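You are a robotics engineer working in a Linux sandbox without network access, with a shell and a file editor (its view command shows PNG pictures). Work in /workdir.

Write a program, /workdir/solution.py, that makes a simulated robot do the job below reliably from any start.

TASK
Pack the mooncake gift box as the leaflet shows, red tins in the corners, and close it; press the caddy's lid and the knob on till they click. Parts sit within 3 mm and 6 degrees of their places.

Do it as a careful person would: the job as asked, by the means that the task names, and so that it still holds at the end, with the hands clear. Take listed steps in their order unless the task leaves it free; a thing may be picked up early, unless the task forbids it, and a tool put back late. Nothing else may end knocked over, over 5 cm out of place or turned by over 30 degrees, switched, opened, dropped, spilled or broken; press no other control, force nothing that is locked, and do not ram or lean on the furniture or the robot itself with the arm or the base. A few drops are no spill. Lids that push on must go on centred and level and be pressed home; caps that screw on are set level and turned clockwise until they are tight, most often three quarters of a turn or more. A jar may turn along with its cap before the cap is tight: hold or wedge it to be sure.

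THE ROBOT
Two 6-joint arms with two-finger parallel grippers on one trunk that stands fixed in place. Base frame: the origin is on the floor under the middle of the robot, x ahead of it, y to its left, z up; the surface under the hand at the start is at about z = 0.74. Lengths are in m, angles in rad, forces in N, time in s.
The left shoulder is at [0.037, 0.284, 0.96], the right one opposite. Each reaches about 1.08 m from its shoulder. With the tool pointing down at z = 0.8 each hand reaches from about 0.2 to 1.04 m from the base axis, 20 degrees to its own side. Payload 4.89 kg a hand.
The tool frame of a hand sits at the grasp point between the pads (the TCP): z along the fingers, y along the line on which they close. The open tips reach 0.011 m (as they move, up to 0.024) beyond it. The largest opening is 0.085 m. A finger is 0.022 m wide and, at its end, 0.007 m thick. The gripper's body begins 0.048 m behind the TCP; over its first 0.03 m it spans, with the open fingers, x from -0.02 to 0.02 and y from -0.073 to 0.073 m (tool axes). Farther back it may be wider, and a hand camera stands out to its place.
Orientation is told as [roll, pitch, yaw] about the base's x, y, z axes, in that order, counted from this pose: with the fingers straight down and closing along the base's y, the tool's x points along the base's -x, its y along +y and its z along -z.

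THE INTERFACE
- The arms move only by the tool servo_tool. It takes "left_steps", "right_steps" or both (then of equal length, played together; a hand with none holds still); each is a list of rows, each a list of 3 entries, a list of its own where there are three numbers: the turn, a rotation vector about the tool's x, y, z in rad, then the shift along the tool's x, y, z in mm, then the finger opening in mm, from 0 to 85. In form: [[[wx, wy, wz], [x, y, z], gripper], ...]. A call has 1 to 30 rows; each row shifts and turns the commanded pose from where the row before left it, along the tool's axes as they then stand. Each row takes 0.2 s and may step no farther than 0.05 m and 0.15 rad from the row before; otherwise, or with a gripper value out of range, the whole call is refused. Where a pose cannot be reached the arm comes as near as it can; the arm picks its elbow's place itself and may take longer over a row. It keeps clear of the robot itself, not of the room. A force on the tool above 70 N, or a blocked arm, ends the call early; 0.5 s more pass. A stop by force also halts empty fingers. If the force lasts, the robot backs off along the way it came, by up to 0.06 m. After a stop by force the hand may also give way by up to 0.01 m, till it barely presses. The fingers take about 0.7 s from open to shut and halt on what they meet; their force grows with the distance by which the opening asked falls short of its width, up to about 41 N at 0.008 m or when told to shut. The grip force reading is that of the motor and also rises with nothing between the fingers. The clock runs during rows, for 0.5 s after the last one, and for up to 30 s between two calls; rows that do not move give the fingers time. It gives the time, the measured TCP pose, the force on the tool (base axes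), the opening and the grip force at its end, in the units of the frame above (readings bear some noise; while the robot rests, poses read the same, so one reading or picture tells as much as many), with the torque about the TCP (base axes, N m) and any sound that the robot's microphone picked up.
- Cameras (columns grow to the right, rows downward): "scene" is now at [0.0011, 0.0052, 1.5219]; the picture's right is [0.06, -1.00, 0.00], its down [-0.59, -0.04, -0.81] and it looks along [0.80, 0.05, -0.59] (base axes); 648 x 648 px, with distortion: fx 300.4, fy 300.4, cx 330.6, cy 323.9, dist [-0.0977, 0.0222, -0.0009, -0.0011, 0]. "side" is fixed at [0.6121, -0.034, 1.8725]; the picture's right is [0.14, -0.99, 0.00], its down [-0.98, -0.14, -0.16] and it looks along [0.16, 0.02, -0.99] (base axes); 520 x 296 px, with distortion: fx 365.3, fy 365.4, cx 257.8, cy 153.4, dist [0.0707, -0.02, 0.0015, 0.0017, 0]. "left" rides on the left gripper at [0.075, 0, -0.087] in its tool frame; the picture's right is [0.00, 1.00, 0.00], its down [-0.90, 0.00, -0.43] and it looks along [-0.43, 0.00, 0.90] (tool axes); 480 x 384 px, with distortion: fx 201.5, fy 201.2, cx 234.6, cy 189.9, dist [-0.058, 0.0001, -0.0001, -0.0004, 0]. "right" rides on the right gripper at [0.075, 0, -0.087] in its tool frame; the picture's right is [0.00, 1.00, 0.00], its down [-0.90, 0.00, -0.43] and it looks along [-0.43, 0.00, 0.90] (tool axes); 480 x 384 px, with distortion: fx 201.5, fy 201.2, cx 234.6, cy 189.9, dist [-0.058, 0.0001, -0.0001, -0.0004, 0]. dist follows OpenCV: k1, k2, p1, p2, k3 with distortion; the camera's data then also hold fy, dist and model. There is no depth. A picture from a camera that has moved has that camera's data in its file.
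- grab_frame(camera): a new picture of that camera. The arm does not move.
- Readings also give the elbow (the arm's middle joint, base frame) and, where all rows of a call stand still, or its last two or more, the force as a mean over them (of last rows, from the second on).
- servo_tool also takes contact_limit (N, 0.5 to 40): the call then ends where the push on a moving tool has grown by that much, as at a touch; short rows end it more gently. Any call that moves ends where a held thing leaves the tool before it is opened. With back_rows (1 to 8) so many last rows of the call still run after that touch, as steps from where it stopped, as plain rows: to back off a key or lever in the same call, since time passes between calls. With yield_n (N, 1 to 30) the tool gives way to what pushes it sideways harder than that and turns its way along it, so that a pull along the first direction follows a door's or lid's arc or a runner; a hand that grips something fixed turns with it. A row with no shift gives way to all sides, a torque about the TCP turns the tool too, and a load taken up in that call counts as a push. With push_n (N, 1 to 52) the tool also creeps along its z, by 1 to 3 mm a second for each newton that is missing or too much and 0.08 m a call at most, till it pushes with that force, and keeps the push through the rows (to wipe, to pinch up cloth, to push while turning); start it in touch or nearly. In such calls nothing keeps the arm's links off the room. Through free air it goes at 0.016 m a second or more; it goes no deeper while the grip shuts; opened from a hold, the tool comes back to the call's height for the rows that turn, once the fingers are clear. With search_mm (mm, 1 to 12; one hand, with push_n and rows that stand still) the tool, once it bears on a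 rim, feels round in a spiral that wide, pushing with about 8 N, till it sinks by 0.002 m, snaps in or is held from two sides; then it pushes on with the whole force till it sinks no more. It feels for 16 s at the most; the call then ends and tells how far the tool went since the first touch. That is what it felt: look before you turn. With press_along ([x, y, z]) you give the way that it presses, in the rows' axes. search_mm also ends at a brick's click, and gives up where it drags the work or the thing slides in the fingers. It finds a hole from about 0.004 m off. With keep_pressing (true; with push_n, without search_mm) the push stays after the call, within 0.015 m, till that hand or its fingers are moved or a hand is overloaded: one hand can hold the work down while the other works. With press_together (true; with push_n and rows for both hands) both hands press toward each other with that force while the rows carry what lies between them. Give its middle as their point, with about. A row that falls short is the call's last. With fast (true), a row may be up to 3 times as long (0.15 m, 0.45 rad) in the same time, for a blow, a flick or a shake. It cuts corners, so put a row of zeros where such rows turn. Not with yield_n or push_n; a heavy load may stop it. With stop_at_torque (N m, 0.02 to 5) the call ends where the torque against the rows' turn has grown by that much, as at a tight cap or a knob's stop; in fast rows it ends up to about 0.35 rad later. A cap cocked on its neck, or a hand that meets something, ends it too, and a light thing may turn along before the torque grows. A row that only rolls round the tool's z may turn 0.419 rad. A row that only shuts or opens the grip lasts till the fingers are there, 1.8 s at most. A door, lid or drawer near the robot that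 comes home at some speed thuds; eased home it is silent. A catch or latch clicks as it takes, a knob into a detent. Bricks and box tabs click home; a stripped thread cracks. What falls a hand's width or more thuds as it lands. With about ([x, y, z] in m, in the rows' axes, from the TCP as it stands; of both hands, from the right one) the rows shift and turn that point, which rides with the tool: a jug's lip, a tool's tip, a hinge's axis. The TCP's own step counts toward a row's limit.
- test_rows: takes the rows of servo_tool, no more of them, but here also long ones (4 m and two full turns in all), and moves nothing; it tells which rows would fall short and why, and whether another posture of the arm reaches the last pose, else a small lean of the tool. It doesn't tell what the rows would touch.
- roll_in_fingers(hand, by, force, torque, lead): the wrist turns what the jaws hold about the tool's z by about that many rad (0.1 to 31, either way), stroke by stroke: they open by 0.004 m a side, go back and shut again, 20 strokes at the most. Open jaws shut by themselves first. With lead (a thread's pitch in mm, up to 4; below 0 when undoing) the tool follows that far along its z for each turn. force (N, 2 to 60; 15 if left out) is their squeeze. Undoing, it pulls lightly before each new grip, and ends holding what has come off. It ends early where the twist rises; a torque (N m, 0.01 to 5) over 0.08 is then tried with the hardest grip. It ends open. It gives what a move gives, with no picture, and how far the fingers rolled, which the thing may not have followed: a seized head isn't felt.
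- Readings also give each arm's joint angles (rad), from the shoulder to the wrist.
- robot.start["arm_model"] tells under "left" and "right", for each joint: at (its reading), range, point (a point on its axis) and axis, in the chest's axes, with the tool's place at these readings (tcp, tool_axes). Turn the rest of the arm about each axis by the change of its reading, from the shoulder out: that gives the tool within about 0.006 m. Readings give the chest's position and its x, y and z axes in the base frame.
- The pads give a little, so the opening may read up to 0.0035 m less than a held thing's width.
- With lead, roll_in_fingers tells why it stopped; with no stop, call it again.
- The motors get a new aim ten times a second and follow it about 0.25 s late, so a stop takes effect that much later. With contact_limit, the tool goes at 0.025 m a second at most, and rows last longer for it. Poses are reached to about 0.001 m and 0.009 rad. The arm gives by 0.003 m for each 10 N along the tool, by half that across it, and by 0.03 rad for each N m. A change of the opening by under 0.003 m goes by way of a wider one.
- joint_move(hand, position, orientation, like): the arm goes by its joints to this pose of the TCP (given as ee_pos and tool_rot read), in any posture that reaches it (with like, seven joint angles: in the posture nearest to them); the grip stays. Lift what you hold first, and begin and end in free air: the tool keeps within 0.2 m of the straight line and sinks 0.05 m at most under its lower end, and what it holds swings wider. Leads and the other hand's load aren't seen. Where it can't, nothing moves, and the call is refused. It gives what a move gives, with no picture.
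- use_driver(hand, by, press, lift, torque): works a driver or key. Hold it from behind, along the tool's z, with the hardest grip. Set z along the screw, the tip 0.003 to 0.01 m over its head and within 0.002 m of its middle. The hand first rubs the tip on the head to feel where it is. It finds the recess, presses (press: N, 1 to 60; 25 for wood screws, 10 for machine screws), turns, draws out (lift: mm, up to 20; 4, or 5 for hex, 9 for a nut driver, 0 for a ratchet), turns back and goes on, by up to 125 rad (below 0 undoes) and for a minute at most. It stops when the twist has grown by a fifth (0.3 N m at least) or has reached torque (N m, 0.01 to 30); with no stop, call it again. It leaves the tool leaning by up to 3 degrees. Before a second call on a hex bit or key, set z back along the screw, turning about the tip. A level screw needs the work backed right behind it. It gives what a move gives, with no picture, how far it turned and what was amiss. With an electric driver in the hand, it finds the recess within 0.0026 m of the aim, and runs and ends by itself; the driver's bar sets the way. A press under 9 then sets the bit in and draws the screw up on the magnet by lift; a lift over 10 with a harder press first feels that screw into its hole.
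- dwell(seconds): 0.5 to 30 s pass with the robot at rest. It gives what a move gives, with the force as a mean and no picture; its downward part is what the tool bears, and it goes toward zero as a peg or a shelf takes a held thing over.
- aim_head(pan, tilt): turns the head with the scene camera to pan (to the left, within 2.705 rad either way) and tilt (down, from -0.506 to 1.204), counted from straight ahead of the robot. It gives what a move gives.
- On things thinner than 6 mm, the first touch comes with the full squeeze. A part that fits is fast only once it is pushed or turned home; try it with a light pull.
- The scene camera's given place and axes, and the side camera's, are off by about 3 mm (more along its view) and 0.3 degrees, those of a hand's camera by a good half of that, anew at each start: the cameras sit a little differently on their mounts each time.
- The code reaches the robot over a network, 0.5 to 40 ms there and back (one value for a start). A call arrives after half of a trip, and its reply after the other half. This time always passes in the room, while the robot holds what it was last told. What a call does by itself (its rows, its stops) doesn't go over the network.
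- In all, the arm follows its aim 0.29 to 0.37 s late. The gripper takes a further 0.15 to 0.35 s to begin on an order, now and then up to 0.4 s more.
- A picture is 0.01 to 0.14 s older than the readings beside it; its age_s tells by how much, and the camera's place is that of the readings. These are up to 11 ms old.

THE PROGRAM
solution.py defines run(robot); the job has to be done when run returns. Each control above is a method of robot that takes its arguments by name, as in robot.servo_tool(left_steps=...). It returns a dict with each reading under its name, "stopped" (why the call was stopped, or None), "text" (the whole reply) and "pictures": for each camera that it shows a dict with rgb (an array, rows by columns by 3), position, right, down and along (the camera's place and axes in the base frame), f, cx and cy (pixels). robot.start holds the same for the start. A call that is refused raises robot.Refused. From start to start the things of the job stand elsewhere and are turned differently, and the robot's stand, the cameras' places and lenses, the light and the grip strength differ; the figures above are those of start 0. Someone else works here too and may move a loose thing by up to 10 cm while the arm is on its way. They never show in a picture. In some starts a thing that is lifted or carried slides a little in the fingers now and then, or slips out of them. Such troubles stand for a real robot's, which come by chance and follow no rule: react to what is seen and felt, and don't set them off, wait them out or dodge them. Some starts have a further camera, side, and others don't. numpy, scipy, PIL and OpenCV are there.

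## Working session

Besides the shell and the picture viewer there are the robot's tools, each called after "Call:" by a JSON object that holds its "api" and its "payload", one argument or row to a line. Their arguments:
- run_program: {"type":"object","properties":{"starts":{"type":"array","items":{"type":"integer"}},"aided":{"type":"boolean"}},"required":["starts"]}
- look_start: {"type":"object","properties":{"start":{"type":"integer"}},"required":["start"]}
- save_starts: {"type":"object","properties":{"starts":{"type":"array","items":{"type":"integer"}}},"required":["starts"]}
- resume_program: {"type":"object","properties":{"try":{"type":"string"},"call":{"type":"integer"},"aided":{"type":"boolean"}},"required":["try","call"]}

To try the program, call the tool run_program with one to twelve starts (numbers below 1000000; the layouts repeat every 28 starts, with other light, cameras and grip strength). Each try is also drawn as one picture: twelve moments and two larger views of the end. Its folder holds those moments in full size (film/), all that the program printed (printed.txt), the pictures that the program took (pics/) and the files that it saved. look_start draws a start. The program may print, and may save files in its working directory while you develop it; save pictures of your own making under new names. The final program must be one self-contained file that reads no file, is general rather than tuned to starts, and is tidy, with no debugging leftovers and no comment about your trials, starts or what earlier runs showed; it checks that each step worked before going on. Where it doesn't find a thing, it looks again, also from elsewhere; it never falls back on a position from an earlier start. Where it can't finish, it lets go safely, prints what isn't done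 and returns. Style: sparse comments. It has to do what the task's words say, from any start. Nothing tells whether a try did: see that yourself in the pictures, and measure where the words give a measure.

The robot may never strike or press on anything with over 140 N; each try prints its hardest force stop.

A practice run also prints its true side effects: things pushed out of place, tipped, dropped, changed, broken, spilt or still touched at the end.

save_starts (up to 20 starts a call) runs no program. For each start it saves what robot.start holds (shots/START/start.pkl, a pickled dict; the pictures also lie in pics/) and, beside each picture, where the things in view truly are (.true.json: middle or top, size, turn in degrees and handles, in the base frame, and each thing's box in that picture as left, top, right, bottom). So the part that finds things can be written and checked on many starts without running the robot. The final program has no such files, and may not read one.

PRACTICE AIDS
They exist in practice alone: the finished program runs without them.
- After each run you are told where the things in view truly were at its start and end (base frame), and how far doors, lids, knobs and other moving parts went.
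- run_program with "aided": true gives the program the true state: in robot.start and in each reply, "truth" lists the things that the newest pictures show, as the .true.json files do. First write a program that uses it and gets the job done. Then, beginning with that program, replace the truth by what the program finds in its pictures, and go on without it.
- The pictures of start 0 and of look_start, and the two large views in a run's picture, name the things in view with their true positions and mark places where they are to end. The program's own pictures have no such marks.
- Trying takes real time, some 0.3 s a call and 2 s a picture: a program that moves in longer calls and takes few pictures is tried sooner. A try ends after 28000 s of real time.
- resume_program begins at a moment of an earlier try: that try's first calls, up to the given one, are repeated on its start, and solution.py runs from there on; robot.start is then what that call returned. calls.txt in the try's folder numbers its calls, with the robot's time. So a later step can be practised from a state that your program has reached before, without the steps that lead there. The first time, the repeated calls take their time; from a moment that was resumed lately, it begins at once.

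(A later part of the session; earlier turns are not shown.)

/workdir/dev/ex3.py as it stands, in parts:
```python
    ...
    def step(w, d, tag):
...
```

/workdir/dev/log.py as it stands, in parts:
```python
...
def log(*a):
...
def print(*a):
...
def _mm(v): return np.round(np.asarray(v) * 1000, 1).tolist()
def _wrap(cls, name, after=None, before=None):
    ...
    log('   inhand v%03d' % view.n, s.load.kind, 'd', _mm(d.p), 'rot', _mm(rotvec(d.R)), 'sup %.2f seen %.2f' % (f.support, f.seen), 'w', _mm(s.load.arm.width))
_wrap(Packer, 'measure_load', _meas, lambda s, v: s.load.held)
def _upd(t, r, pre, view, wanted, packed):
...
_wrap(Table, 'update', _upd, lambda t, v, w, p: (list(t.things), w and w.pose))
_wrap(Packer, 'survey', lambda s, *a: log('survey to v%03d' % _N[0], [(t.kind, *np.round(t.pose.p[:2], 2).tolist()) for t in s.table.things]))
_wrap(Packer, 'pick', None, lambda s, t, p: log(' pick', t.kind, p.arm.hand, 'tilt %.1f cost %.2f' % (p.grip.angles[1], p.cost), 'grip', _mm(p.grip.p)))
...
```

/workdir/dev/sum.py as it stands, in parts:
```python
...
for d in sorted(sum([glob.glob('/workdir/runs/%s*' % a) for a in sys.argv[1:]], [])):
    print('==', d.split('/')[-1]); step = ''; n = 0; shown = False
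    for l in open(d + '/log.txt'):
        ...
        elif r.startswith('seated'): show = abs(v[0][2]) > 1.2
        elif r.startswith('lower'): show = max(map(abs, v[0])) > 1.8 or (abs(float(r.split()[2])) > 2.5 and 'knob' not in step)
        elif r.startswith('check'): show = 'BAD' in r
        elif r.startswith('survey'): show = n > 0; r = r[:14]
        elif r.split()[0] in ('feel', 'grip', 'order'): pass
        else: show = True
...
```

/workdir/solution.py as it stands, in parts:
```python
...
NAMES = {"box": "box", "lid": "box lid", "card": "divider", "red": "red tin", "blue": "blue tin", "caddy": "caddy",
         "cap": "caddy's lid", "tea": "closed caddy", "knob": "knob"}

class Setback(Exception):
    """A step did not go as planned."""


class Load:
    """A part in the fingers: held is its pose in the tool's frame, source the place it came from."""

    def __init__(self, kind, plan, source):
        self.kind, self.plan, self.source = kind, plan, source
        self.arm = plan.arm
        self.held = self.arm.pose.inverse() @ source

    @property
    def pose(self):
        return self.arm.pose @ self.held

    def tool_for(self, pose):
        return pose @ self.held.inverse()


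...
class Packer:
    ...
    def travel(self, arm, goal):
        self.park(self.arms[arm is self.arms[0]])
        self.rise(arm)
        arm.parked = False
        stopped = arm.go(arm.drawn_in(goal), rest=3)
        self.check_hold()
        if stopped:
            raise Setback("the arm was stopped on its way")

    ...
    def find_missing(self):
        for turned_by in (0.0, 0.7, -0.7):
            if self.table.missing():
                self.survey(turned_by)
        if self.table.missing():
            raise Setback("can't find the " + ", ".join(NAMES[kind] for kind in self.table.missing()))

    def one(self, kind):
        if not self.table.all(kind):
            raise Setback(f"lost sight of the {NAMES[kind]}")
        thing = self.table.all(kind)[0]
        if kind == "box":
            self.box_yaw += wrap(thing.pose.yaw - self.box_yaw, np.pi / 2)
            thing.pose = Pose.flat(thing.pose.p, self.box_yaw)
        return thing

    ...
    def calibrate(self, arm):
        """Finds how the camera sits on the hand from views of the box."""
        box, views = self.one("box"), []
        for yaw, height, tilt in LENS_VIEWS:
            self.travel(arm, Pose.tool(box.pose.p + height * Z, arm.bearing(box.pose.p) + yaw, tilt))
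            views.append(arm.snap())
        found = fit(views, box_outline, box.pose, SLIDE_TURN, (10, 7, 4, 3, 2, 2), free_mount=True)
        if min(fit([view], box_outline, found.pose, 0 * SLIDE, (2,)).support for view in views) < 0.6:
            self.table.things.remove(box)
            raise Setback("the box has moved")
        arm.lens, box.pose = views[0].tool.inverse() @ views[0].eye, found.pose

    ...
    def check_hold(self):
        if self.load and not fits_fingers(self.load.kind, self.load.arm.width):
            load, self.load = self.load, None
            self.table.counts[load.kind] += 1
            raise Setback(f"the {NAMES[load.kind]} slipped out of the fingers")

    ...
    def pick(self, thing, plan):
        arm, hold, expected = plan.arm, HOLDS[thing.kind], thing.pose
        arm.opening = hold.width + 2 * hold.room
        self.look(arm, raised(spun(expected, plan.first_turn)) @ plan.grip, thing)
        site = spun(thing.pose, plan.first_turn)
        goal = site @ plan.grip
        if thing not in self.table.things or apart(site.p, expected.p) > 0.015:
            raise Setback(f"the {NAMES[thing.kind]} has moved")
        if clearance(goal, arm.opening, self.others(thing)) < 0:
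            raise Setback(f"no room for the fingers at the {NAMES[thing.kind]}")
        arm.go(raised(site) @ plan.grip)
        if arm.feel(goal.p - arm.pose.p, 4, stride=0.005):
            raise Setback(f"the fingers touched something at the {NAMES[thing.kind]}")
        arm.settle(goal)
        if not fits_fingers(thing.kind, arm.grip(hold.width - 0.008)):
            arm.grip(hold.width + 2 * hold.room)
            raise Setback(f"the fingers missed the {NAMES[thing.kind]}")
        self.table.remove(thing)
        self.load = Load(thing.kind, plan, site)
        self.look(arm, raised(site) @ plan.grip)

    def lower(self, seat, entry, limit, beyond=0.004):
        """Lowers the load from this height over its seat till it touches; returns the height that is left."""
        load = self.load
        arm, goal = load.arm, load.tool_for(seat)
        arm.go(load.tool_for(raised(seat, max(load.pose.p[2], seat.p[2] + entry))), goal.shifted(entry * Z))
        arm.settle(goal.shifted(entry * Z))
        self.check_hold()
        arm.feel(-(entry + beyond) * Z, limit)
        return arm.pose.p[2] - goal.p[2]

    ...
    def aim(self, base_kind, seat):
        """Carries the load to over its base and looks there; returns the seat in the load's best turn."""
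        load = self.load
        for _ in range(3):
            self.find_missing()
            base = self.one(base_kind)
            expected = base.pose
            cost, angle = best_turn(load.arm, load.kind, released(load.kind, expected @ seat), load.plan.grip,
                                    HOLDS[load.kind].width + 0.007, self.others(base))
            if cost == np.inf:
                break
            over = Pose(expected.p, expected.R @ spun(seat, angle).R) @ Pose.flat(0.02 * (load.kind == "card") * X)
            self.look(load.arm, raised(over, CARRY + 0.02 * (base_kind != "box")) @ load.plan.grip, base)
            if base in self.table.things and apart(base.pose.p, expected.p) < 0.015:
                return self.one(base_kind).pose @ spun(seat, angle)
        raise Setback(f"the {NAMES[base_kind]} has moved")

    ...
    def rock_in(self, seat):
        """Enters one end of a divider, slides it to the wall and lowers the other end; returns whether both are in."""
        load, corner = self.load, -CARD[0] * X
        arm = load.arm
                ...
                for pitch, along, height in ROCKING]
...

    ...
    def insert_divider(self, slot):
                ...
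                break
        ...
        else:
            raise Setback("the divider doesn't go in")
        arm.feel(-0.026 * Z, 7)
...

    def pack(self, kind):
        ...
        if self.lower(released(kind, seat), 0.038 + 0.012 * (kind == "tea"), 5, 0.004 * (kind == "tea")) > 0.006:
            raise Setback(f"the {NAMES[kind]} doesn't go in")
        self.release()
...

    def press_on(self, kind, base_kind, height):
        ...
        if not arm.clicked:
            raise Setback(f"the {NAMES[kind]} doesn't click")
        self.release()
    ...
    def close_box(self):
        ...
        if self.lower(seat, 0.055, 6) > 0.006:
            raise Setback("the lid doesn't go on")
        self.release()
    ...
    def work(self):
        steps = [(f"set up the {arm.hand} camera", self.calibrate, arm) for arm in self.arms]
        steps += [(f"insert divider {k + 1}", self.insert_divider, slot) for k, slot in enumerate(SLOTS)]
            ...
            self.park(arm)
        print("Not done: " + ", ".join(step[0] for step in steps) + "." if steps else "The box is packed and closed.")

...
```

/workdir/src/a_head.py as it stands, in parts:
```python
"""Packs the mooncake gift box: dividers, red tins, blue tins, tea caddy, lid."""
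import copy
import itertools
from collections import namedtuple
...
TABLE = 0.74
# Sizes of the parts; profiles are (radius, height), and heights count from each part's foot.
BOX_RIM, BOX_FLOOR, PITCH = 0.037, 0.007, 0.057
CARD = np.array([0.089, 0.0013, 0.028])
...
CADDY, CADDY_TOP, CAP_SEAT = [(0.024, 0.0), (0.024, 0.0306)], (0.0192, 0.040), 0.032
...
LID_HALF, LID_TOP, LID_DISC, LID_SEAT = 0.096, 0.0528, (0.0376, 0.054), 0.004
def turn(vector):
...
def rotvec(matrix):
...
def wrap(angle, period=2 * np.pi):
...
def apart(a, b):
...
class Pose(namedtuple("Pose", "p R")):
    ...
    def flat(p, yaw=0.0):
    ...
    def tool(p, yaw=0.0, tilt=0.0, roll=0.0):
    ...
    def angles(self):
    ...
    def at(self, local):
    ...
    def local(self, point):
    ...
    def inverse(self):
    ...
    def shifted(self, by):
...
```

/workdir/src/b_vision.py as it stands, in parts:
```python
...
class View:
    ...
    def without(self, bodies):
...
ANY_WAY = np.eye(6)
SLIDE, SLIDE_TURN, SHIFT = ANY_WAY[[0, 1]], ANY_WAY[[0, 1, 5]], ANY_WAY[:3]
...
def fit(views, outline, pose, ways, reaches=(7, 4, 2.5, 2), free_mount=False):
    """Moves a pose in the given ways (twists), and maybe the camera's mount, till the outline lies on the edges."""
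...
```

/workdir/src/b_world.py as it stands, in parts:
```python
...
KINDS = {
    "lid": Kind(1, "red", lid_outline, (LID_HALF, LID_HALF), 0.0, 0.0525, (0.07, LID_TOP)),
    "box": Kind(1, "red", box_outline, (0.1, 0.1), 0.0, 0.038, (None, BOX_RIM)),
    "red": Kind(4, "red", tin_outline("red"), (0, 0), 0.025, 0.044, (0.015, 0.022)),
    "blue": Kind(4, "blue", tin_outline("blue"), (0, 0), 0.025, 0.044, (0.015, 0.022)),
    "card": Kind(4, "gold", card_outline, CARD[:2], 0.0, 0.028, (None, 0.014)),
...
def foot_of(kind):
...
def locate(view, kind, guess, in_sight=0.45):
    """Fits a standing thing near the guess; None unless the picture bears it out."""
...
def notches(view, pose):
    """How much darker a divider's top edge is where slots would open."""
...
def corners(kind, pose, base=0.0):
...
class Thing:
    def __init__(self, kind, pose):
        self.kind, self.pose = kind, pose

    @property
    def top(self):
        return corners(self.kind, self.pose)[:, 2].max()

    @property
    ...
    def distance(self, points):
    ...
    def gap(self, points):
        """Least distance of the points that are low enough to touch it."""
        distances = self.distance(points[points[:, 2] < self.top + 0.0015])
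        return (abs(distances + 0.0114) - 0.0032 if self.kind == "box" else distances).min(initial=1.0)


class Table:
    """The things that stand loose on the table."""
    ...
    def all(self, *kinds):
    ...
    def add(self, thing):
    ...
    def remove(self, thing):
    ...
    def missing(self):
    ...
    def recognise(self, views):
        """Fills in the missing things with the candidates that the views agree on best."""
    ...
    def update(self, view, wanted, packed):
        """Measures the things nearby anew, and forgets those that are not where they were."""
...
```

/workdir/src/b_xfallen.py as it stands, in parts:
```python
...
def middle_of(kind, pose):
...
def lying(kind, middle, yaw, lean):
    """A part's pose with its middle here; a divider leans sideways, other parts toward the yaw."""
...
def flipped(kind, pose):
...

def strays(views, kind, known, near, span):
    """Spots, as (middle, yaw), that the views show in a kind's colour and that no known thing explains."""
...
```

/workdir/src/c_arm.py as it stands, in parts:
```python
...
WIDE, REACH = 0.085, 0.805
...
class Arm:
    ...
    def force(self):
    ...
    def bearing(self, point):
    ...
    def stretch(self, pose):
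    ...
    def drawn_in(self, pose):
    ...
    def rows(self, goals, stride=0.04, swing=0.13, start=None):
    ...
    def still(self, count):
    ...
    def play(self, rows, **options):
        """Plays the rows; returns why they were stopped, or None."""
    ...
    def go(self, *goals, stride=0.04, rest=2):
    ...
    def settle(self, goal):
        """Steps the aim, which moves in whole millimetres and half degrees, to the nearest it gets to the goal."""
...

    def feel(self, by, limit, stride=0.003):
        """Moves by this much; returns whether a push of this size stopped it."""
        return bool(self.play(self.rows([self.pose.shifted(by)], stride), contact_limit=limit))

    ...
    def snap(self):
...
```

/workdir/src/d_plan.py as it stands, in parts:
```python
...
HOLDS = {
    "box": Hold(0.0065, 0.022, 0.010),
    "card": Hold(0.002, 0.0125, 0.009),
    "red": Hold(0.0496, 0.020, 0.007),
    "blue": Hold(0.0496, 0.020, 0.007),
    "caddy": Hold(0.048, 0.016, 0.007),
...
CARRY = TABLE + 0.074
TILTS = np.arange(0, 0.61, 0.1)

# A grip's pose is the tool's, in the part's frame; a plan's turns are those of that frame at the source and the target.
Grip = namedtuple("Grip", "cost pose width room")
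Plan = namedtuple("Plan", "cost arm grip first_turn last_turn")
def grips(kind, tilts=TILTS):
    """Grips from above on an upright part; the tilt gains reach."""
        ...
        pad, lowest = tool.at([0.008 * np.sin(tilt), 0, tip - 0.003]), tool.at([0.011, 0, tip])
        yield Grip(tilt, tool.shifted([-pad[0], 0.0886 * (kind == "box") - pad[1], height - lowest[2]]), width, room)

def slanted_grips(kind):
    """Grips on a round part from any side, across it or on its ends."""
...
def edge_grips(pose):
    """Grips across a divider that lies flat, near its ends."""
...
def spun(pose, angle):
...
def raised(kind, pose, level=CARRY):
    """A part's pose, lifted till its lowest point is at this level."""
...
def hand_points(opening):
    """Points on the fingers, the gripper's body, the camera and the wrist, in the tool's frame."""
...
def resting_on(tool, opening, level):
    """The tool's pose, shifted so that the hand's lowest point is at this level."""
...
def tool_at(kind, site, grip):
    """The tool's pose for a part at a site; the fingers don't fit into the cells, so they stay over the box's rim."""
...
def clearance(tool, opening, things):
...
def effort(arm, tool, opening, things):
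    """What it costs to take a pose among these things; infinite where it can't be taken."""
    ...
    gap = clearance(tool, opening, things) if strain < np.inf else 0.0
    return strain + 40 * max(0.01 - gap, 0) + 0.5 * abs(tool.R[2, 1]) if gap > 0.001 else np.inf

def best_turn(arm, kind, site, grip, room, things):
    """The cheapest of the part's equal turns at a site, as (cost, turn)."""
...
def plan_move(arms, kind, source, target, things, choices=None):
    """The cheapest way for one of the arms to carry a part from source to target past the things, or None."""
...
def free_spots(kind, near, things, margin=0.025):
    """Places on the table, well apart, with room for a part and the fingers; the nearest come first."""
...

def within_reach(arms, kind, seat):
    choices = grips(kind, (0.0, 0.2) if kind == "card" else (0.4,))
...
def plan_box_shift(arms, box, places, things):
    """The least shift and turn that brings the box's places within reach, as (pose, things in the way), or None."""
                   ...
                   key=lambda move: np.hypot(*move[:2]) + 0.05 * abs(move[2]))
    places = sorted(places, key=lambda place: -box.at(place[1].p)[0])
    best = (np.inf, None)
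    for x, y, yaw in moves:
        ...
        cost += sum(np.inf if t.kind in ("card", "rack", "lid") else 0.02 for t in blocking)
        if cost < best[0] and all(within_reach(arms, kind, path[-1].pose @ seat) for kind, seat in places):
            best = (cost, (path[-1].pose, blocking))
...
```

```bash
cd /workdir && python - <<'E'
def sub(path, pairs):
    s=open(path).read()
    for a,b in pairs:
        assert s.count(a)==1,(path,a,s.count(a))
        s=s.replace(a,b)
    open(path,'w').write(s)
sub('src/b_world.py',[('''        distances = self.distance(points[points[:, 2] < self.top + 0.0015])
        return (abs(distances + 0.0114) - 0.0032 if self.kind == "box" else distances).min(initial=1.0)
''','''        points = points[points[:, 2] < self.top + 0.0015]
        distances = self.distance(points)
        if self.kind == "box":
            distances = np.where(points[:, 2] < TABLE + 0.005, distances, abs(distances + 0.1 - WALL) - 0.0032)
        return distances.min(initial=1.0)
'''),
('''        self.kind, self.pose = kind, pose

    @property
    def top(self):
        return corners(self.kind, self.pose)[:, 2].max()
''','''        self.kind, self.pose = kind, pose
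        self.top = corners(kind, pose)[:, 2].max()
''')])
sub('src/a_head.py',[("BOX_RIM, BOX_FLOOR, PITCH = 0.037, 0.007, 0.057","BOX_RIM, BOX_FLOOR, WALL, PITCH = 0.037, 0.007, 0.0886, 0.057")])
sub('src/d_plan.py',[("0.0886 * (kind","WALL * (kind"),
("+ 0.5 * abs(tool.R[2, 1]) if","+ 0.5 * (1 + tool.R[2, 2] + abs(tool.R[2, 1])) if"),
('''    places = sorted(places, key=lambda place: -box.at(place[1].p)[0])
''','''    places = sorted(places, key=lambda place: -box.at(place.seat.p)[0])
'''),
("all(within_reach(arms, kind, path[-1].pose @ seat) for kind, seat in places)","all(within_reach(arms, place.kind, path[-1].pose @ place.seat) for place in places)"),
('''def within_reach(''','''def lying_spots(kind, spots):
    middles = [spot.p + KINDS[kind].radius * Z for spot in spots if KINDS[kind].radius]
    return [lying(kind, middle, yaw, np.pi / 2) for middle in middles for yaw in (np.pi / 2, -np.pi / 2, np.pi)]


def plan_relocation(arms, thing, spots, things):
    """A way to stand a part on one of the spots, or else to lay it there on its side, as (plan, site), or None."""
    kind = thing.kind
    for choices in (grips(kind), slanted_grips(kind) if KINDS[kind].radius else []):
        choices = [grip for grip in choices
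                   if any(best_turn(arm, kind, thing.pose, grip, grip.room, things)[0] < np.inf for arm in arms)]
        for site in spots + lying_spots(kind, spots) * (thing.pose.lean > 0.9) if choices else []:
            plan = plan_move(arms, kind, thing.pose, site, things, choices)
            if plan:
                return plan, site


def plan_handover(arms, card, seat, things):
    """Plans for one hand to take up a flat divider and for the other to take it over, and the pose where they meet."""
    options = []
    for (giver, taker), yaw in itertools.product((arms, arms[::-1]), (0.0, np.pi)):
        meeting = Pose(MEETING, turn(-taker.side * np.pi / 4 * X) @ turn(yaw * Z))
        taking = plan_move([taker], "card", meeting, seat, things)
        for grip in edge_grips(card) if taking else []:
            cost = grip.cost + sum(effort(giver, site @ grip.pose, grip.width + 2 * grip.room, things) for site in (card, meeting))
            if cost < np.inf:
                options.append((cost + taking.cost, Plan(cost, giver, grip, 0.0, 0.0), taking, meeting))
    return min(options, key=lambda option: option[0])[1:] if options else None


def within_reach('''),
("TILTS = np.arange(0, 0.61, 0.1)\n","TILTS = np.arange(0, 0.61, 0.1)\nMEETING = np.array([0.72, 0.0, TABLE + 0.14])\n"),
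])
sub('src/c_arm.py',[('''    def feel(self, by, limit, stride=0.003):
        """Moves by this much; returns whether a push of this size stopped it."""
''','''    def feel(self, by, limit, stride=0.003):
        """Moves by this much; returns whether a push of this size stopped it."""
''')])
E
cat > src/e_job.py <<'E'


# ---------------------------------------------------------------- the job

# Views as (x, y, tilt) over the table, and as (yaw, height, tilt) over a point.
SURVEY = {"left": [(0.76, 0.12, 0.0), (0.76, 0.42, 0.0), (0.92, 0.42, 0.15), (0.88, 0.12, 0.15)],
          "right": [(0.78, -0.42, 0.0), (0.78, -0.15, 0.0), (0.92, -0.15, 0.25), (0.95, -0.42, 0.25)]}
LENS_VIEWS = [(0.0, 0.21, 0.0), (-2.4, 0.14, 0.0), (-1.2, 0.12, 0.1), (0.0, 0.14, 0.5), (1.2, 0.12, 0.1), (2.4, 0.14, 0.0)]
SEARCH_VIEWS = [(0.0, 0.22, 0.1), (-2.4, 0.16, 0.1), (-1.2, 0.16, 0.3), (0.0, 0.16, 0.4), (1.2, 0.16, 0.3), (2.4, 0.16, 0.1)]
# Pitch of a divider, and its low corner's shift from the wall and height, as it goes in.
ROCKING = [(0.07, 0.001, 0.034), (0.07, 0.001, 0.024), (0.07, -0.002, 0.024), (0.0, -0.002, 0.022), (0.0, -0.001, 0.022)]
NAMES = {"box": "box", "lid": "box lid", "card": "divider", "red": "red tin", "blue": "blue tin", "caddy": "caddy",
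         "cap": "caddy's lid", "tea": "closed caddy", "knob": "knob"}

Place = namedtuple("Place", "name kind seat")


def places(kind, *cells):
    return [Place(f"{NAMES[kind]} {k + 1}" if len(cells) > 1 else NAMES[kind], kind,
                  Pose.flat([a * PITCH, b * PITCH, BOX_FLOOR], np.pi / 2 * (abs(a) == 0.5))) for k, (a, b) in enumerate(cells)]


SLOTS = places("card", (0, -0.5), (0, 0.5), (0.5, 0), (-0.5, 0))
CELLS = places("red", (1, 1), (1, -1), (-1, 1), (-1, -1)) + places("blue", (1, 0), (0, 1), (0, -1), (-1, 0))
CENTRE = places("tea", (0, 0))
PLACES = SLOTS + CELLS + CENTRE


class Setback(Exception):
    """A step did not go as planned."""


class Load:
    """A part in the fingers: held is its pose in the tool's frame, source the place it came from."""

    def __init__(self, kind, arm, grip, source):
        self.kind, self.arm, self.planned, self.source = kind, arm, grip, source
        self.held = arm.pose.inverse() @ source
        self.held.p[1] = grip.pose.inverse().p[1]

    @property
    def pose(self):
        return self.arm.pose @ self.held

    @property
    def grip(self):
        return self.planned._replace(pose=self.held.inverse())

    def tool_for(self, pose):
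        return pose @ self.held.inverse()


def fills(arm, grip):
    return -min(0.004, grip.width / 2) < arm.width - grip.width < 0.004


def hover(tool):
    """The pose from which the fingers come down on a grip."""
    up = Z - tool.R[2, 1] * tool.R[:, 1]
    return tool.shifted((CARRY - TABLE) * up / up[2])


class Worker:
    """Moves the arms, keeps track of the things and handles single parts."""

    def __init__(self, robot):
        self.arms = [Arm(robot, "left"), Arm(robot, "right")]
        self.table = Table()
        self.done = set()
        self.load = self.lost_at = None
        self.box_yaw = 0.0

    # ---- moving

    def holds(self, arm):
        return self.load is not None and self.load.arm is arm

    def lose(self, kind, near):
        self.table.counts[kind] += 1
        self.lost_at = near

    def check_hold(self):
        load = self.load
        if load and not fills(load.arm, load.planned):
            self.load = None
            self.lose(load.kind, load.pose.p)
            raise Setback(f"the {NAMES[load.kind]} slipped out of the fingers")

    def move(self, arm, *goals, **pace):
        stopped = arm.go(*goals, **pace)
        self.check_hold()
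        if stopped:
            raise Setback("the arm was stopped on its way")

    def rise(self, arm):
        points = corners(self.load.kind, self.load.pose) if self.holds(arm) else arm.pose.at(hand_points(arm.opening))
        lift = CARRY + 0.035 * (self.lost_at is not None) - points[:, 2].min()
        if lift > 0.008:
            self.move(arm, arm.pose.shifted(lift * Z), stride=0.02, rest=0)

    def park(self, arm):
        if not arm.parked:
            self.rise(arm)
            above = arm.drawn_in(arm.pose.shifted(max(0.93 - arm.pose.p[2], 0) * Z))
            self.move(arm, above, Pose.tool([0.5, 0.5 * arm.side, 1.0]), rest=0)
            arm.parked = True

    def travel(self, arm, goal):
        self.park(self.arms[arm is self.arms[0]])
        self.rise(arm)
        arm.parked = False
        self.move(arm, arm.drawn_in(goal), rest=3)

    # ---- looking

    def one(self, kind):
        if not self.table.all(kind):
            raise Setback(f"lost sight of the {NAMES[kind]}")
        thing = self.table.all(kind)[0]
        if kind == "box":
            self.box_yaw += wrap(thing.pose.yaw - self.box_yaw, np.pi / 2)
            thing.pose = Pose.flat(thing.pose.p, self.box_yaw)
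        return thing

    def contents(self):
        packed = [place for place in PLACES if place.name in self.done and self.table.all("box")]
        return [Thing(place.kind, self.one("box").pose @ place.seat) for place in packed]

    def others(self, *but):
        return [thing for thing in self.table.things if thing not in but] + self.contents()

    def view_from(self, arm, goal):
        self.travel(arm, goal)
        view = arm.snap()
        if not self.holds(arm):
            return view
        self.measure_load(view)
        return view.without([corners(self.load.kind, self.load.pose)])

    def look(self, arm, goal, wanted=None):
        view = self.view_from(arm, goal)
        self.table.update(view, wanted, self.contents())
        return view

    def measure_load(self, view):
        load = self.load
        outline = KINDS[load.kind].outline
        ways = {"card": SLIDE_TURN, "lid": ANY_WAY, "knob": ANY_WAY[2:3]}.get(load.kind, SHIFT)
        found = fit([view], outline, load.pose, ways)
        if ways is SHIFT and (found.support < 0.85 or np.linalg.norm(found.pose.p - load.pose.p) > 0.002):
            found = fit([view], outline, load.pose, np.vstack([SHIFT, np.r_[0, 0, 0, view.tool.R[:, 1]]]), (12, 7, 4, 2.5, 2))
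        if found.support > 0.6 and load.pose.lean < 0.3:
            load.held = view.tool.inverse() @ found.pose
        return found

    def views_from(self, arm, goals):
        arm.opening = arm.opening if self.holds(arm) else WIDE
        return [self.view_from(arm, goal) for goal in goals]

    def views_round(self, arm, point, stations):
        return self.views_from(arm, [Pose.tool([*point[:2], TABLE + height], arm.bearing(point) + yaw, tilt)
                                     for yaw, height, tilt in stations])

    def survey(self, yaw):
        views = [view for arm in self.arms for view in
                 self.views_from(arm, [Pose.tool([x, y, 0.99], yaw, tilt) for x, y, tilt in SURVEY[arm.hand]])]
        self.table.recognise(views)
        return views

    def search(self, kind, near):
        """Looks from all sides for a part that may have fallen near a point."""
        for _ in range(2):
            arm = min(self.arms, key=lambda arm: apart(arm.base, near))
            pose = find_fallen(self.views_round(arm, near, SEARCH_VIEWS), kind, self.others(), near)
            if pose is None:
                return
            near, last = middle_of(kind, pose), near
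            if apart(near, last) < 0.07:
                break
        self.table.things.append(Thing(kind, come_to_rest(kind, pose)))

    def find_missing(self):
        if self.lost_at is not None:
            for kind in set(self.table.missing()) - {"box"}:
                self.search(kind, self.lost_at)
        for yaw in (0.0, 0.7, -0.7):
            views = self.survey(yaw) if self.table.missing() else []
            for kind in set(self.table.missing()) - {"box"} if yaw or self.lost_at is not None else ():
                for near, _ in strays(views, kind, self.others(), (0.86, 0.0), 0.62)[:2]:
                    if kind in self.table.missing():
                        self.search(kind, near)
        self.lost_at = None
        if self.table.missing():
            raise Setback("can't find the " + ", ".join(NAMES[kind] for kind in self.table.missing()))

    def calibrate(self, arm):
        """Finds how the camera sits on the hand from views of the box."""
        box = self.one("box")
        views = self.views_round(arm, box.pose.p, LENS_VIEWS)
        found = fit(views, box_outline, box.pose, SLIDE_TURN, (10, 7, 4, 3, 2, 2), free_mount=True)
        if min(fit([view], box_outline, found.pose, 0 * SLIDE, (2,)).support for view in views) < 0.6:
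            self.table.things.remove(box)
            raise Setback("the box has moved")
        arm.lens, box.pose = views[0].tool.inverse() @ views[0].eye, found.pose

    # ---- handling parts

    def grasp(self, kind, site, plan):
        """Comes down on a part with open fingers and shuts them."""
        arm, grip = plan.arm, plan.grip
        goal = tool_at(kind, site, grip)
        arm.opening = grip.width + 2 * grip.room
        self.move(arm, hover(goal))
        by_edges = kind == "card" and grip.width > HOLDS["card"].width
        arm.feel(goal.p - arm.pose.p + 0.003 * by_edges * goal.R[:, 2], 4, stride=0.005)
        if arm.pose.p[2] - goal.p[2] < 0.005:
            arm.settle(Pose(np.r_[goal.p[:2], arm.pose.p[2]], goal.R) if by_edges else goal)
            arm.grip(grip.width - 0.008)
            if fills(arm, grip):
                return Load(kind, arm, grip, site)
            arm.grip(grip.width + 2 * grip.room)
        self.move(arm, hover(goal))
        raise Setback(f"the fingers missed the {NAMES[kind]}")

    def take(self, thing, plan):
        """Looks where a thing stands now and grasps it."""
        arm, grip, expected = plan.arm, plan.grip, thing.pose
        arm.opening = grip.width + 2 * grip.room
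        self.look(arm, hover(tool_at(thing.kind, spun(expected, plan.first_turn), grip)), thing)
        if thing not in self.table.things or apart(thing.pose.p, expected.p) > 0.015:
            raise Setback(f"the {NAMES[thing.kind]} has moved")
        site = spun(thing.pose, plan.first_turn)
        if clearance(tool_at(thing.kind, site, grip), arm.opening, self.others(thing)) < 0:
            raise Setback(f"no room for the fingers at the {NAMES[thing.kind]}")
        try:
            return self.grasp(thing.kind, site, plan)
        except Setback:
            if not thing.stands:
                self.table.remove(thing)
                self.lose(thing.kind, thing.pose.p)
            raise

    def pick(self, thing, plan):
        self.load = self.take(thing, plan)
        self.table.remove(thing)
        above = hover(plan.arm.pose)
        self.move(plan.arm, above, stride=0.02, rest=0)
        self.look(plan.arm, above)

    def lower(self, seat, entry, limit, beyond=0.004):
        """Lowers the load from this height over its seat till it touches; returns the height that is left."""
        load = self.load
        arm, goal = load.arm, load.tool_for(seat)
        self.move(arm, goal.shifted(max(load.pose.p[2] - seat.p[2], entry) * Z), goal.shifted(entry * Z))
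        arm.settle(goal.shifted(entry * Z))
        self.check_hold()
        arm.feel(-(entry + beyond) * Z, limit)
        self.check_hold()
        return arm.pose.p[2] - goal.p[2]

    def release(self, load):
        load.arm.grip(load.planned.width + (0.016 if load.planned.width < 0.01 else 0.007))
        self.load = None
        self.rise(load.arm)

    def put_down(self, sites):
        """Sets the load down on the first of the sites that its arm can reach."""
        load, things = self.load, self.others()
        turns = ((site, *best_turn(load.arm, load.kind, site, load.grip, 0.0035, things)) for site in sites)
        site = next((spun(site, angle) for site, cost, angle in turns if cost < np.inf), load.source)
        self.travel(load.arm, hover(load.tool_for(site)))
        left = self.lower(site, 0.05, 4, beyond=0.008)
        self.release(load)
        if Thing(load.kind, site).stands and left < 0.004:
            self.table.add(Thing(load.kind, site))
        else:
            self.lose(load.kind, site.p)

    def put_back(self):
        load = self.load
        spots = free_spots(load.kind, load.source.p, self.others())[:8] if load.kind != "card" else []
        self.put_down([load.source] * Thing(load.kind, load.source).stands + spots + lying_spots(load.kind, spots))

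    def relocate(self, thing, near, keep_free=()):
        """Stands a part on a free spot; one that is upside down is first laid on its side."""
        things = self.others(thing)
        spots = free_spots(thing.kind, near, self.others() + list(keep_free))[:6]
        found = plan_relocation(self.arms, thing, spots, things)
        if found is None:
            raise Setback(f"can't get hold of the {NAMES[thing.kind]}")
        self.pick(thing, found[0])
        self.put_down([found[1]])

    def shift_box(self):
        """Draws the box by its wall to where the arms reach all its empty places."""
        box = self.one("box")
        found = plan_box_shift(self.arms, box.pose, [place for place in PLACES if place.name not in self.done] + CENTRE,
                               [thing for thing in self.table.things if thing is not box])
        if found is None:
            raise Setback("the box is out of reach")
        target, blocking = found
        for thing in blocking:
            self.relocate(thing, thing.pose.p, [Thing("box", target)])
        plan = plan_move(self.arms, "box", box.pose, box.pose, self.others(box))
        if plan is None:
            raise Setback("can't get hold of the box")
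        load = self.take(box, plan)
        plan.arm.play(plan.arm.rows([load.tool_for(spun(target, plan.first_turn))], 0.004, 0.03), contact_limit=15)
        box.pose = spun(Pose.flat([*load.pose.p[:2], TABLE], load.pose.yaw), -plan.first_turn)
        self.release(load)

    def plan(self, thing, base, seat):
        return plan_move(self.arms, thing.kind, thing.pose, base.pose @ seat, self.others(thing))

    def bring(self, thing, base_kind, seat):
        """Picks a part up for a seat on its base; where no arm reaches both, one of them is moved first."""
        base = self.one(base_kind)
        if self.plan(thing, base, seat) is None and not within_reach(self.arms, thing.kind, base.pose @ seat):
            self.shift_box() if base_kind == "box" else self.relocate(base, MEETING)
            base = self.one(base_kind)
        plan = self.plan(thing, base, seat)
        if plan is None:
            if thing.kind != "card":
                self.relocate(thing, base.pose.p - 0.15 * X)
            raise Setback(f"no arm reached both the {NAMES[thing.kind]} and its place")
        self.pick(thing, plan)

    def seat_for_load(self, base, seat):
        load = self.load
        cost, angle = best_turn(load.arm, load.kind, base.pose @ seat, load.grip, 0.0035, self.others())
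        if cost == np.inf:
            raise Setback(f"the {NAMES[load.kind]} can't be brought to its place in this grip")
        return spun(seat, angle)

    def aim(self, base_kind, seat):
        """Carries the load to over its base and looks there; returns the seat in the load's best turn."""
        load = self.load
        for _ in range(3):
            self.find_missing()
            base = self.one(base_kind)
            expected, turned_seat = base.pose, self.seat_for_load(base, seat)
            over = Pose(expected.p, expected.R @ turned_seat.R) @ Pose.flat(0.02 * (load.kind == "card") * X)
            self.look(load.arm, raised(load.kind, over, CARRY + 0.02 * (base_kind != "box")) @ load.grip.pose, base)
            if base in self.table.things and apart(base.pose.p, expected.p) < 0.015:
                return self.one(base_kind).pose @ turned_seat
        raise Setback(f"the {NAMES[base_kind]} has moved")


class Packer(Worker):
    """Does the leaflet's steps."""

    def __init__(self, robot):
        super().__init__(robot)
        self.unchecked = []

    # ---- dividers

    def next_divider(self, slots_up):
        cards = self.table.all("card")
        middle = Pose.flat(np.mean([card.pose.p for card in cards], axis=0), cards[0].pose.yaw)
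        if not self.table.all("rack"):
            self.table.add(Thing("rack", middle))
        if not slots_up:
            return min(cards, key=lambda card: card.pose.p[0])
        arm = min(self.arms, key=lambda arm: apart(arm.base, middle.p))
        view = self.look(arm, Pose.tool(middle.p + 0.16 * Z, wrap(middle.yaw, np.pi)))
        return max(cards, key=lambda card: np.mean(notches(view, card.pose) or [0]))

    def take_up_divider(self, card, slot):
        """Picks up a fallen divider; one that lies flat is taken by its edges and passed to the other hand."""
        box = self.one("box")
        if slot.name not in (SLOTS[0].name, SLOTS[1].name):
            card.pose = flipped("card", card.pose)
        plan = self.plan(card, box, slot.seat)
        if plan:
            return self.pick(card, plan)
        found = plan_handover(self.arms, card.pose, box.pose @ slot.seat, self.others(card))
        if found is None:
            self.table.remove(card)
            self.lose("card", card.pose.p)
            raise Setback("can't get hold of the divider")
        giving, taking, meeting = found
        giver, taker = giving.arm, taking.arm
        self.pick(card, giving)
        self.travel(giver, self.load.tool_for(meeting))
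        taker.parked, taker.opening = False, taking.grip.width + 2 * taking.grip.room
        site = spun(self.load.pose, taking.first_turn)
        self.move(taker, hover(site @ taking.grip.pose))
        load = self.grasp("card", site, taking)
        giver.grip(giving.grip.width + 0.014)
        self.load = load
        load.source = self.table.all("rack")[0].pose
        self.move(giver, giver.pose.shifted(-0.08 * giver.pose.R[:, 2]), stride=0.02)

    def level_divider(self, seat):
        """Presses a divider on one of the box's walls, which sets it straight in the fingers."""
        load, middle = self.load, seat.local(self.one("box").pose.p)[1]
        walls = [seat @ Pose.flat([0, middle + side * WALL, BOX_RIM - BOX_FLOOR]) for side in (1, -1)]
        self.lower(min(walls, key=lambda wall: load.arm.stretch(load.tool_for(wall))), 0.025, 9, beyond=0.008)
        load.held = load.arm.pose.inverse() @ Pose.flat([*load.pose.p[:2], TABLE + BOX_RIM], load.pose.yaw)

    def rock_in(self, seat):
        """Enters one end of a divider, slides it to the wall and lowers the other end; returns whether both are in."""
        load, corner = self.load, -CARD[0] * X
        arm = load.arm
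        path = [seat @ Pose(corner + [along, 0, height], turn(-pitch * Y)) @ Pose.flat(-corner)
                for pitch, along, height in ROCKING]
        if self.lower(path[0], 0.012, 3, beyond=0.0) > 0.003:
            return False
        arm.settle(load.tool_for(path[0]))
        stopped = arm.play(arm.rows([load.tool_for(pose) for pose in path[1:]], 0.002, 0.02), contact_limit=14)
        arm.play(arm.still(4))
        self.check_hold()
        return not stopped and abs(arm.torque @ seat.R[:, 1]) < 0.12 and arm.force[2] < 2.5

    def tamp(self, arm, seat):
        """Presses a divider home with a fingertip; returns how far it still stands over its seat."""
        arm.opening = 0.0
        edge = Pose(seat.at(0.0035 * Y), arm.pose.R)
        goal = resting_on(edge, 0.0, seat.p[2] + CARD[2])
        self.move(arm, goal.shifted(0.045 * Z), rest=6)
        arm.feel(-0.05 * Z, 9)
        left = arm.pose.p[2] - goal.p[2]
        self.rise(arm)
        return left

    def insert_divider(self, slot):
        fallen = [card for card in self.table.all("card") if not card.stands]
        if fallen:
            self.take_up_divider(fallen[0], slot)
        else:
            self.bring(self.next_divider(slot.name in (SLOTS[0].name, SLOTS[1].name)), "box", slot.seat)
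        load = self.load
        for attempt in range(5):
            if fallen or attempt:
                self.level_divider(self.aim("box", slot.seat))
            seat = self.aim("box", slot.seat)
            if self.rock_in(seat):
                break
        else:
            raise Setback("the divider doesn't go in")
        load.arm.feel(-0.026 * Z, 7)
        left = load.pose.p[2] - seat.p[2]
        self.release(load)
        if abs(left) > 0.0015 and self.tamp(load.arm, seat) > 0.0025:
            self.lose("card", seat.p)
            raise Setback("the divider doesn't go all the way in")
        self.unchecked = [slot]

    # ---- tins

    def pack(self, place):
        kind, box = place.kind, self.one("box")
        cells, parts = [cell for cell in PLACES if cell.kind == kind and cell.name not in self.done], self.table.all(kind)
        plans = [[self.plan(part, box, cell.seat) for part in parts] for cell in cells]
        choice = linear_sum_assignment([[plan.cost ** 2 if plan else 9.0 for plan in row] for row in plans])[1][0]
        self.bring(parts[choice], "box", place.seat)
        load, seat = self.load, self.aim("box", place.seat)
        seat = tool_at(kind, seat.shifted(0.001 * Z), load.grip) @ load.held
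        left = self.lower(seat, TABLE + 0.057 - seat.p[2], 5, beyond=0.0)
        if left > 0.009:
            raise Setback(f"the {NAMES[kind]} doesn't go in")
        load.arm.settle(load.tool_for(seat.shifted(max(left, 0.0) * Z)))
        self.release(load)
        self.unchecked = [place]

    def centre(self, kind, pose, seat):
        """Shifts a packed tin to the middle of its cell."""
        things = [thing for thing in self.others() if thing.kind == "box" or apart(thing.pose.p, seat.p) > 0.01]
        plan = plan_move(self.arms, kind, pose, pose, things)
        if plan:
            site = spun(pose, plan.first_turn)
            self.travel(plan.arm, hover(tool_at(kind, site, plan.grip)))
            load = self.grasp(kind, site, plan)
            plan.arm.settle(plan.arm.pose.shifted(seat.p - load.pose.p + 0.001 * Z))
            self.release(load)

    def check_packed(self):
        """Looks whether the parts sit in their places, and centres the tins that stand aside."""
        unseen = []
        for yaw in (0.0, 1.0, -1.0, 0.5, -0.5):
            self.find_missing()
            box = self.one("box")
            arm = min(self.arms, key=lambda arm: arm.parked)
            view = self.look(arm, Pose.tool(box.pose.p + 0.18 * Z, arm.bearing(box.pose.p) + yaw, 0.15), box)
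            for place in list(self.unchecked) if box in self.table.things else []:
                seat = self.one("box").pose @ place.seat
                pose = sits(view, place.kind, seat)
                if pose is None:
                    unseen.append(place.name)
                elif apart(pose.p, seat.p) > 0.0019:
                    self.centre(place.kind, pose, seat)
                else:
                    self.unchecked.remove(place)
                if unseen.count(place.name) > 2:
                    self.unchecked.remove(place)
                    self.done -= {place.name, "last check"}
                    self.lose(place.kind, seat.p)
                    raise Setback(f"the {NAMES[place.kind]} isn't in its place")
            if not self.unchecked:
                return
        raise Setback("a part doesn't sit in the middle of its place")

    def check_all(self):
        self.unchecked = CELLS + CENTRE

    # ---- lids

    def press_on(self, kind, base_kind, height):
        seat = Pose.flat(height * Z)
        self.bring(self.one(kind), base_kind, seat)
        load, seat = self.load, self.aim(base_kind, seat)
        arm = load.arm
        arm.grip(0.0)
        self.lower(seat, 0.02, 3)
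        for limit in (10, 16, 22):
            if not arm.clicked:
                arm.feel((seat.p[2] - load.pose.p[2] - 0.008) * Z, limit, stride=0.002)
        if not arm.clicked:
            raise Setback(f"the {NAMES[kind]} doesn't click")
        self.release(load)

    def close_caddy(self):
        self.press_on("cap", "caddy", CAP_SEAT)
        caddy = self.one("caddy")
        self.table.remove(caddy)
        self.table.add(Thing("tea", caddy.pose))

    def close_box(self):
        box, seat = self.one("box"), Pose.flat(LID_SEAT * Z)
        if self.load is None and "box seen" not in self.done:
            pass
        self.bring(self.one("lid"), "box", seat)
        load = self.load
        seat = self.one("box").pose @ self.seat_for_load(self.one("box"), seat)
        self.view_from(load.arm, load.tool_for(raised("lid", seat)))
        if self.lower(seat, 0.055, 6) > 0.003:
            self.done.discard("last check")
            raise Setback("the lid doesn't go on")
        self.release(load)
        view = self.view_from(load.arm, load.arm.pose.shifted(0.06 * Z))
        found = locate(view, "lid", seat)
        if found is None or apart(found.pose.p, seat.p) > 0.005 or not shows_flange(view, found.pose):
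            self.done.discard("last check")
            self.lose("lid", seat.p)
            raise Setback("the lid isn't on the box")

    # ---- the whole

    def tidy_up(self):
        if self.load:
            self.put_back()
        self.find_missing()
        for _ in range(3):
            for thing in [thing for thing in self.table.things if not thing.stands and thing.kind not in ("card", "rack")]:
                self.relocate(thing, thing.pose.p)
                self.find_missing()
        if self.unchecked:
            self.check_packed()

    def work(self):
        steps = [(f"{arm.hand} camera", self.calibrate, arm) for arm in self.arms]
        steps += [(slot.name, self.insert_divider, slot) for slot in SLOTS]
        steps += [(cell.name, self.pack, cell) for cell in CELLS]
        steps += [("caddy's lid", self.close_caddy), (CENTRE[0].name, self.pack, CENTRE[0]),
                  ("knob", self.press_on, "knob", "lid", LID_TOP), ("last check", self.check_all), ("box lid", self.close_box)]
        furthest = setbacks = 0
        while len(self.done) < len(steps) and setbacks < 7:
            try:
                self.tidy_up()
                name, step, *args = next(step for step in steps if step[0] not in self.done)
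                step(*args)
                self.done.add(name)
            except Setback as setback:
                print(f"Setback: {setback}.")
                setbacks += 1
            if len(self.done) > furthest:
                furthest, setbacks = len(self.done), 0
        self.finish()
        left = [step[0] for step in steps if step[0] not in self.done]
        print(f"Not done: {', '.join(left)}." if left else "The box is packed and closed.")

    def finish(self):
        with contextlib.suppress(Setback):
            if self.load:
                self.put_back()
        for arm in self.arms:
            with contextlib.suppress(Setback):
                self.park(arm)


def run(robot):
    Packer(robot).work()
E
python - <<'E'
s=open('/workdir/src/e_job.py').read()
s=s.replace('''        box, seat = self.one("box"), Pose.flat(LID_SEAT * Z)
        if self.load is None and "box seen" not in self.done:
            pass
''','''        seat = Pose.flat(LID_SEAT * Z)
''').replace(" or not shows_flange(view, found.pose)","")
open('/workdir/src/e_job.py','w').write(s)
s=open('/workdir/src/a_head.py').read()
s=s.replace("import copy\n","import contextlib\nimport copy\n")
open('/workdir/src/a_head.py','w').write(s)
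s=open('/workdir/src/b_xfallen.py').read()
s=s.replace('''def strays(''','''def come_to_rest(kind, pose):
    """The pose, set upright and on the table or in the rack where it very nearly is."""
    upright = flipped(kind, pose) if kind == "card" and pose.lean > np.pi / 2 else pose
    if upright.lean > (0.25 if kind == "knob" else 0.1):
        return pose
    foot = middle_of(kind, upright) - KINDS[kind].height / 2 * Z
    if abs(foot[2] - foot_of(kind)) < 0.003:
        return Pose.flat([*foot[:2], foot_of(kind)], upright.yaw)
    return Pose.flat(foot, pose.yaw) if KINDS[kind].radius else pose


def strays(''')
open('/workdir/src/b_xfallen.py','w').write(s)
E
python - <<'E'
s=open('/workdir/dev/log.py').read()
s=s[:s.index("_wrap(Packer, 'survey'")]+'''_wrap(Worker, 'survey', lambda s, *a: log('survey to v%03d' % _N[0], [(t.kind, *np.round(t.pose.p[:2], 2).tolist()) for t in s.table.things]))
_wrap(Worker, 'pick', None, lambda s, t, p: log(' pick', t.kind, p.arm.hand, 'tilt %.1f cost %.2f' % (p.grip.pose.angles[1], p.cost), 'grip', _mm(p.grip.pose.p), _mm(p.grip.width)))
_wrap(Worker, 'lower', lambda s, r, pre, seat, *a, **k: log('   lower left', _mm(r), 'off', _mm(seat.local(s.load.pose.p)[:2]), 'rot', _mm(rotvec(seat.R.T @ s.load.pose.R))) if s.load else None)
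for _n in 'calibrate insert_divider pack press_on check_all close_box'.split():
    _wrap(Packer, _n, None, lambda s, *a, _n=_n: log('STEP', _n, [getattr(x, 'name', x) for x in a if isinstance(x, (str, Place))]))
for _n in 'shift_box relocate put_back take_up_divider level_divider'.split():
    _wrap(Packer, _n, None, lambda s, *a, _n=_n: log('  DO', _n))
_wrap(Packer, 'put_down', lambda s, r, pre, sites: log('  DID put_down', _mm(sites[0].p), 'lean %.2f' % sites[0].lean))
_wrap(Packer, 'centre', None, lambda s, k, p, seat: log('  DO centre', k, _mm(p.p - seat.p)))
_wrap(Packer, 'tamp', lambda s, r, *a: log('  DID tamp', _mm(r)))
_wrap(Packer, 'rock_in', lambda s, r, pre, seat: log('   rock', r, _mm(seat.local(s.load.pose.p)), 'yaw', _mm(wrap(s.load.pose.yaw - seat.yaw)), 'F', s.load.arm.force, 'T %.2f' % (s.load.arm.torque @ seat.R[:, 1])))
_sits, _fallen = sits, find_fallen
def sits(view, kind, seat):
    p = _sits(view, kind, seat)
    log('   check v%03d' % _N[0], kind, 'BAD' if p is None else _mm((p.p - seat.p)[:2]))
    return p
def find_fallen(views, kind, known, near):
    p = _fallen(views, kind, known, near)
    _pk.dump((kind, [v.n for v in views], [(t.kind, *t.pose) for t in known], near), open('f%03d.pkl' % _N[0], 'wb'))
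    log('  FALLEN v%03d' % _N[0], kind, 'near', _mm(near), p and ('at', _mm(middle_of(kind, p)), 'axis', np.round(p.R[:, 2], 2).tolist()))
    return p
'''
s=s.replace("_wrap(Packer, 'measure_load'","_wrap(Worker, 'measure_load'")
open('/workdir/dev/log.py','w').write(s)
s=open('/workdir/dev/sum.py').read()
s=s.replace("elif r.startswith('check'): show = 'BAD' in r","elif r.startswith('check'):\n            show = 'BAD' in r\n            if step.startswith('check_all') and not show: final.append(round((v[0][0] ** 2 + v[0][1] ** 2) ** .5, 1))")
s=s.replace("step = ''; n = 0;","step = ''; final = []; n = 0;").replace("elif r.startswith('lower'): show = max(map(abs, v[0])) > 1.8 or (abs(float(r.split()[2])) > 2.5 and 'knob' not in step)","elif r.startswith('lower'): show = max(map(abs, v[0])) > 2.8 or (abs(float(r.split()[2])) > 3.5 and 'knob' not in step)")
s+="    print('   final', final)\n"
open('/workdir/dev/sum.py','w').write(s)
E
cat > dev/plans.py <<'E'
exec(open('/workdir/dev/lib.py').read())
import time
class Rb: start={'chest position':[0,0,.96],'left_width':.085,'right_width':.085}
f=lambda p:'--' if p is None else '%s%.1f'%(p.arm.hand[0],p.grip.pose.angles[1])
for fn in sorted(glob.glob('/workdir/dev/layout*.pk'),key=lambda s:int(s.split('layout')[1][:-3])):
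    P=Packer(Rb); P.table.things=T=[Thing(k,Pose.flat(p,y)) for k,p,y in pickle.load(open(fn,'rb'))]; t0=time.time()
    box=P.one('box'); print(fn[19:-3],box.pose.p[:2].round(2),round(box.pose.yaw,2),end=' ')
    cards=P.table.all('card'); T.append(Thing('rack',Pose.flat(np.mean([c.pose.p for c in cards],0),cards[0].pose.yaw)))
    for pl in SLOTS+CELLS:
        parts=sorted(P.table.all(pl.kind),key=lambda t:t.pose.p[0]); 
        for _ in range(2):
            ps=[(P.plan(t,box,pl.seat),t) for t in parts[:1 if pl.kind=='card' else 4]]; ok=[p for p in ps if p[0]]
            if ok or within_reach(P.arms,pl.kind,box.pose@pl.seat): break
            r=plan_box_shift(P.arms,box.pose,[p for p in PLACES if p.name not in P.done],[t for t in T if t is not box])
            print('SHIFT',r and ((r[0].p-box.pose.p).round(2),round(r[0].yaw-box.pose.yaw,2),[t.kind for t in r[1]]),f(plan_move(P.arms,'box',box.pose,box.pose,P.others(box))),end=' ')
            if r: box.pose=r[0]
        p,t=max(ok,key=lambda a:(a[0].arm.hand=='right',a[0].cost)) if ok else ps[0]
        print(f(p)+'/%d'%len(ok),end=' '); T.remove(t); P.done.add(pl.name)
    cap,caddy,knob,lid=[P.one(k) for k in('cap','caddy','knob','lid')]
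    print('|',f(P.plan(cap,caddy,Pose.flat(CAP_SEAT*Z))),end=' '); T.remove(cap); T.remove(caddy)
    print(f(P.plan(Thing('tea',caddy.pose),box,CENTRE[0].seat)),f(P.plan(knob,lid,Pose.flat(LID_TOP*Z))),f(P.plan(lid,box,Pose.flat(LID_SEAT*Z))),round(time.time()-t0,1))
E
sh dev/mk.sh; timeout 550 python dev/plans.py
```

```text
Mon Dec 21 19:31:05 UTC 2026
0 [0.87 0.13] 0.06 l-0.0/1 l-0.0/1 l0.1/1 l0.2/1 l0.3/3 r0.5/3 l-0.0/2 l-0.0/1 r0.6/4 r0.5/3 r0.3/2 r0.2/1 | l-0.0 l-0.0 l-0.0 l-0.0 12.6
1 [0.83 0.05] 0.0 r-0.0/1 l-0.0/1 l-0.0/1 r-0.0/1 r0.4/4 r0.2/3 r-0.0/2 l0.5/1 r0.4/4 r0.2/3 r-0.0/2 r-0.0/1 | l-0.0 l-0.0 l-0.0 l-0.0 9.2
2 [0.88 0.09] -0.37 l-0.0/1 l-0.0/1 r0.5/1 l0.1/1 l0.2/1 r0.3/3 r0.4/2 r-0.0/1 r0.5/4 r0.6/3 r0.1/2 r0.2/1 | l-0.0 l-0.0 l-0.0 l-0.0 10.1
4 [ 0.91 -0.05] 0.09 r0.1/1 r0.2/1 SHIFT (array([-0.01, -0.01,  0.  ]), -0.4, []) r0.1 r0.2/1 r-0.0/1 r0.4/4 r0.3/3 r0.1/2 r-0.0/1 r0.6/4 r0.2/3 r-0.0/2 r-0.0/1 | r-0.0 r0.1 l-0.0 l0.3 20.2
5 [0.87 0.14] 0.11 l-0.0/1 l-0.0/1 l-0.0/1 l-0.0/1 l0.4/2 r0.5/3 r0.3/2 r0.1/1 r0.6/4 r0.5/3 r0.3/2 l-0.0/1 | l-0.0 l-0.0 l-0.0 l-0.0 12.3
6 [0.85 0.11] 0.04 l-0.0/1 l-0.0/1 l-0.0/1 l0.1/1 r0.6/4 r0.3/3 r0.2/2 r-0.0/1 r0.5/4 r0.4/3 r0.1/2 l-0.0/1 | l-0.0 l-0.0 l-0.0 l-0.0 11.5
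7 [ 0.83 -0.05] 0.0 r-0.0/1 r-0.0/1 r-0.0/1 r-0.0/1 r0.5/4 r0.2/3 r-0.0/2 r-0.0/1 r0.4/4 r-0.0/3 r-0.0/2 r-0.0/1 | l-0.0 r-0.0 l-0.0 l-0.0 7.6
8 [0.9  0.03] -0.15 l0.2/1 l0.2/1 r0.5/1 r0.2/1 r0.6/4 r0.3/3 r0.2/2 r-0.0/1 r0.5/4 r0.4/3 r0.3/2 r0.1/1 | l-0.0 l0.1 l-0.0 l0.1 9.0
9 [0.76 0.04] 0.12 l-0.0/1 r-0.0/1 r-0.0/1 r-0.0/1 r0.2/4 r-0.0/3 r-0.0/2 r-0.0/1 r0.5/4 r-0.0/3 r-0.0/2 r-0.0/1 | l-0.0 l-0.0 l-0.0 l-0.0 5.6
11 [0.89 0.12] 0.21 l-0.0/1 l-0.0/1 l-0.0/1 l-0.0/1 l0.5/3 r0.6/3 r0.3/2 r0.1/1 l0.4/2 r0.5/3 r0.3/2 l-0.0/1 | l-0.0 l-0.0 l-0.0 l-0.0 11.7
12 [0.87 0.09] 0.06 l-0.0/1 l-0.0/1 l-0.0/1 r0.3/1 r0.6/4 r0.4/3 r0.2/2 r-0.0/1 r0.6/4 r0.5/3 r0.1/2 l-0.0/1 | l-0.0 l-0.0 l-0.0 l-0.0 11.5
13 [0.83 0.14] -0.0 l-0.0/1 l-0.0/1 l-0.0/1 l0.1/1 r0.6/4 r0.3/3 r0.2/2 l-0.0/1 r0.6/4 r0.4/3 r0.1/2 r-0.0/1 | l-0.0 l-0.0 l-0.0 l-0.0 12.5
```

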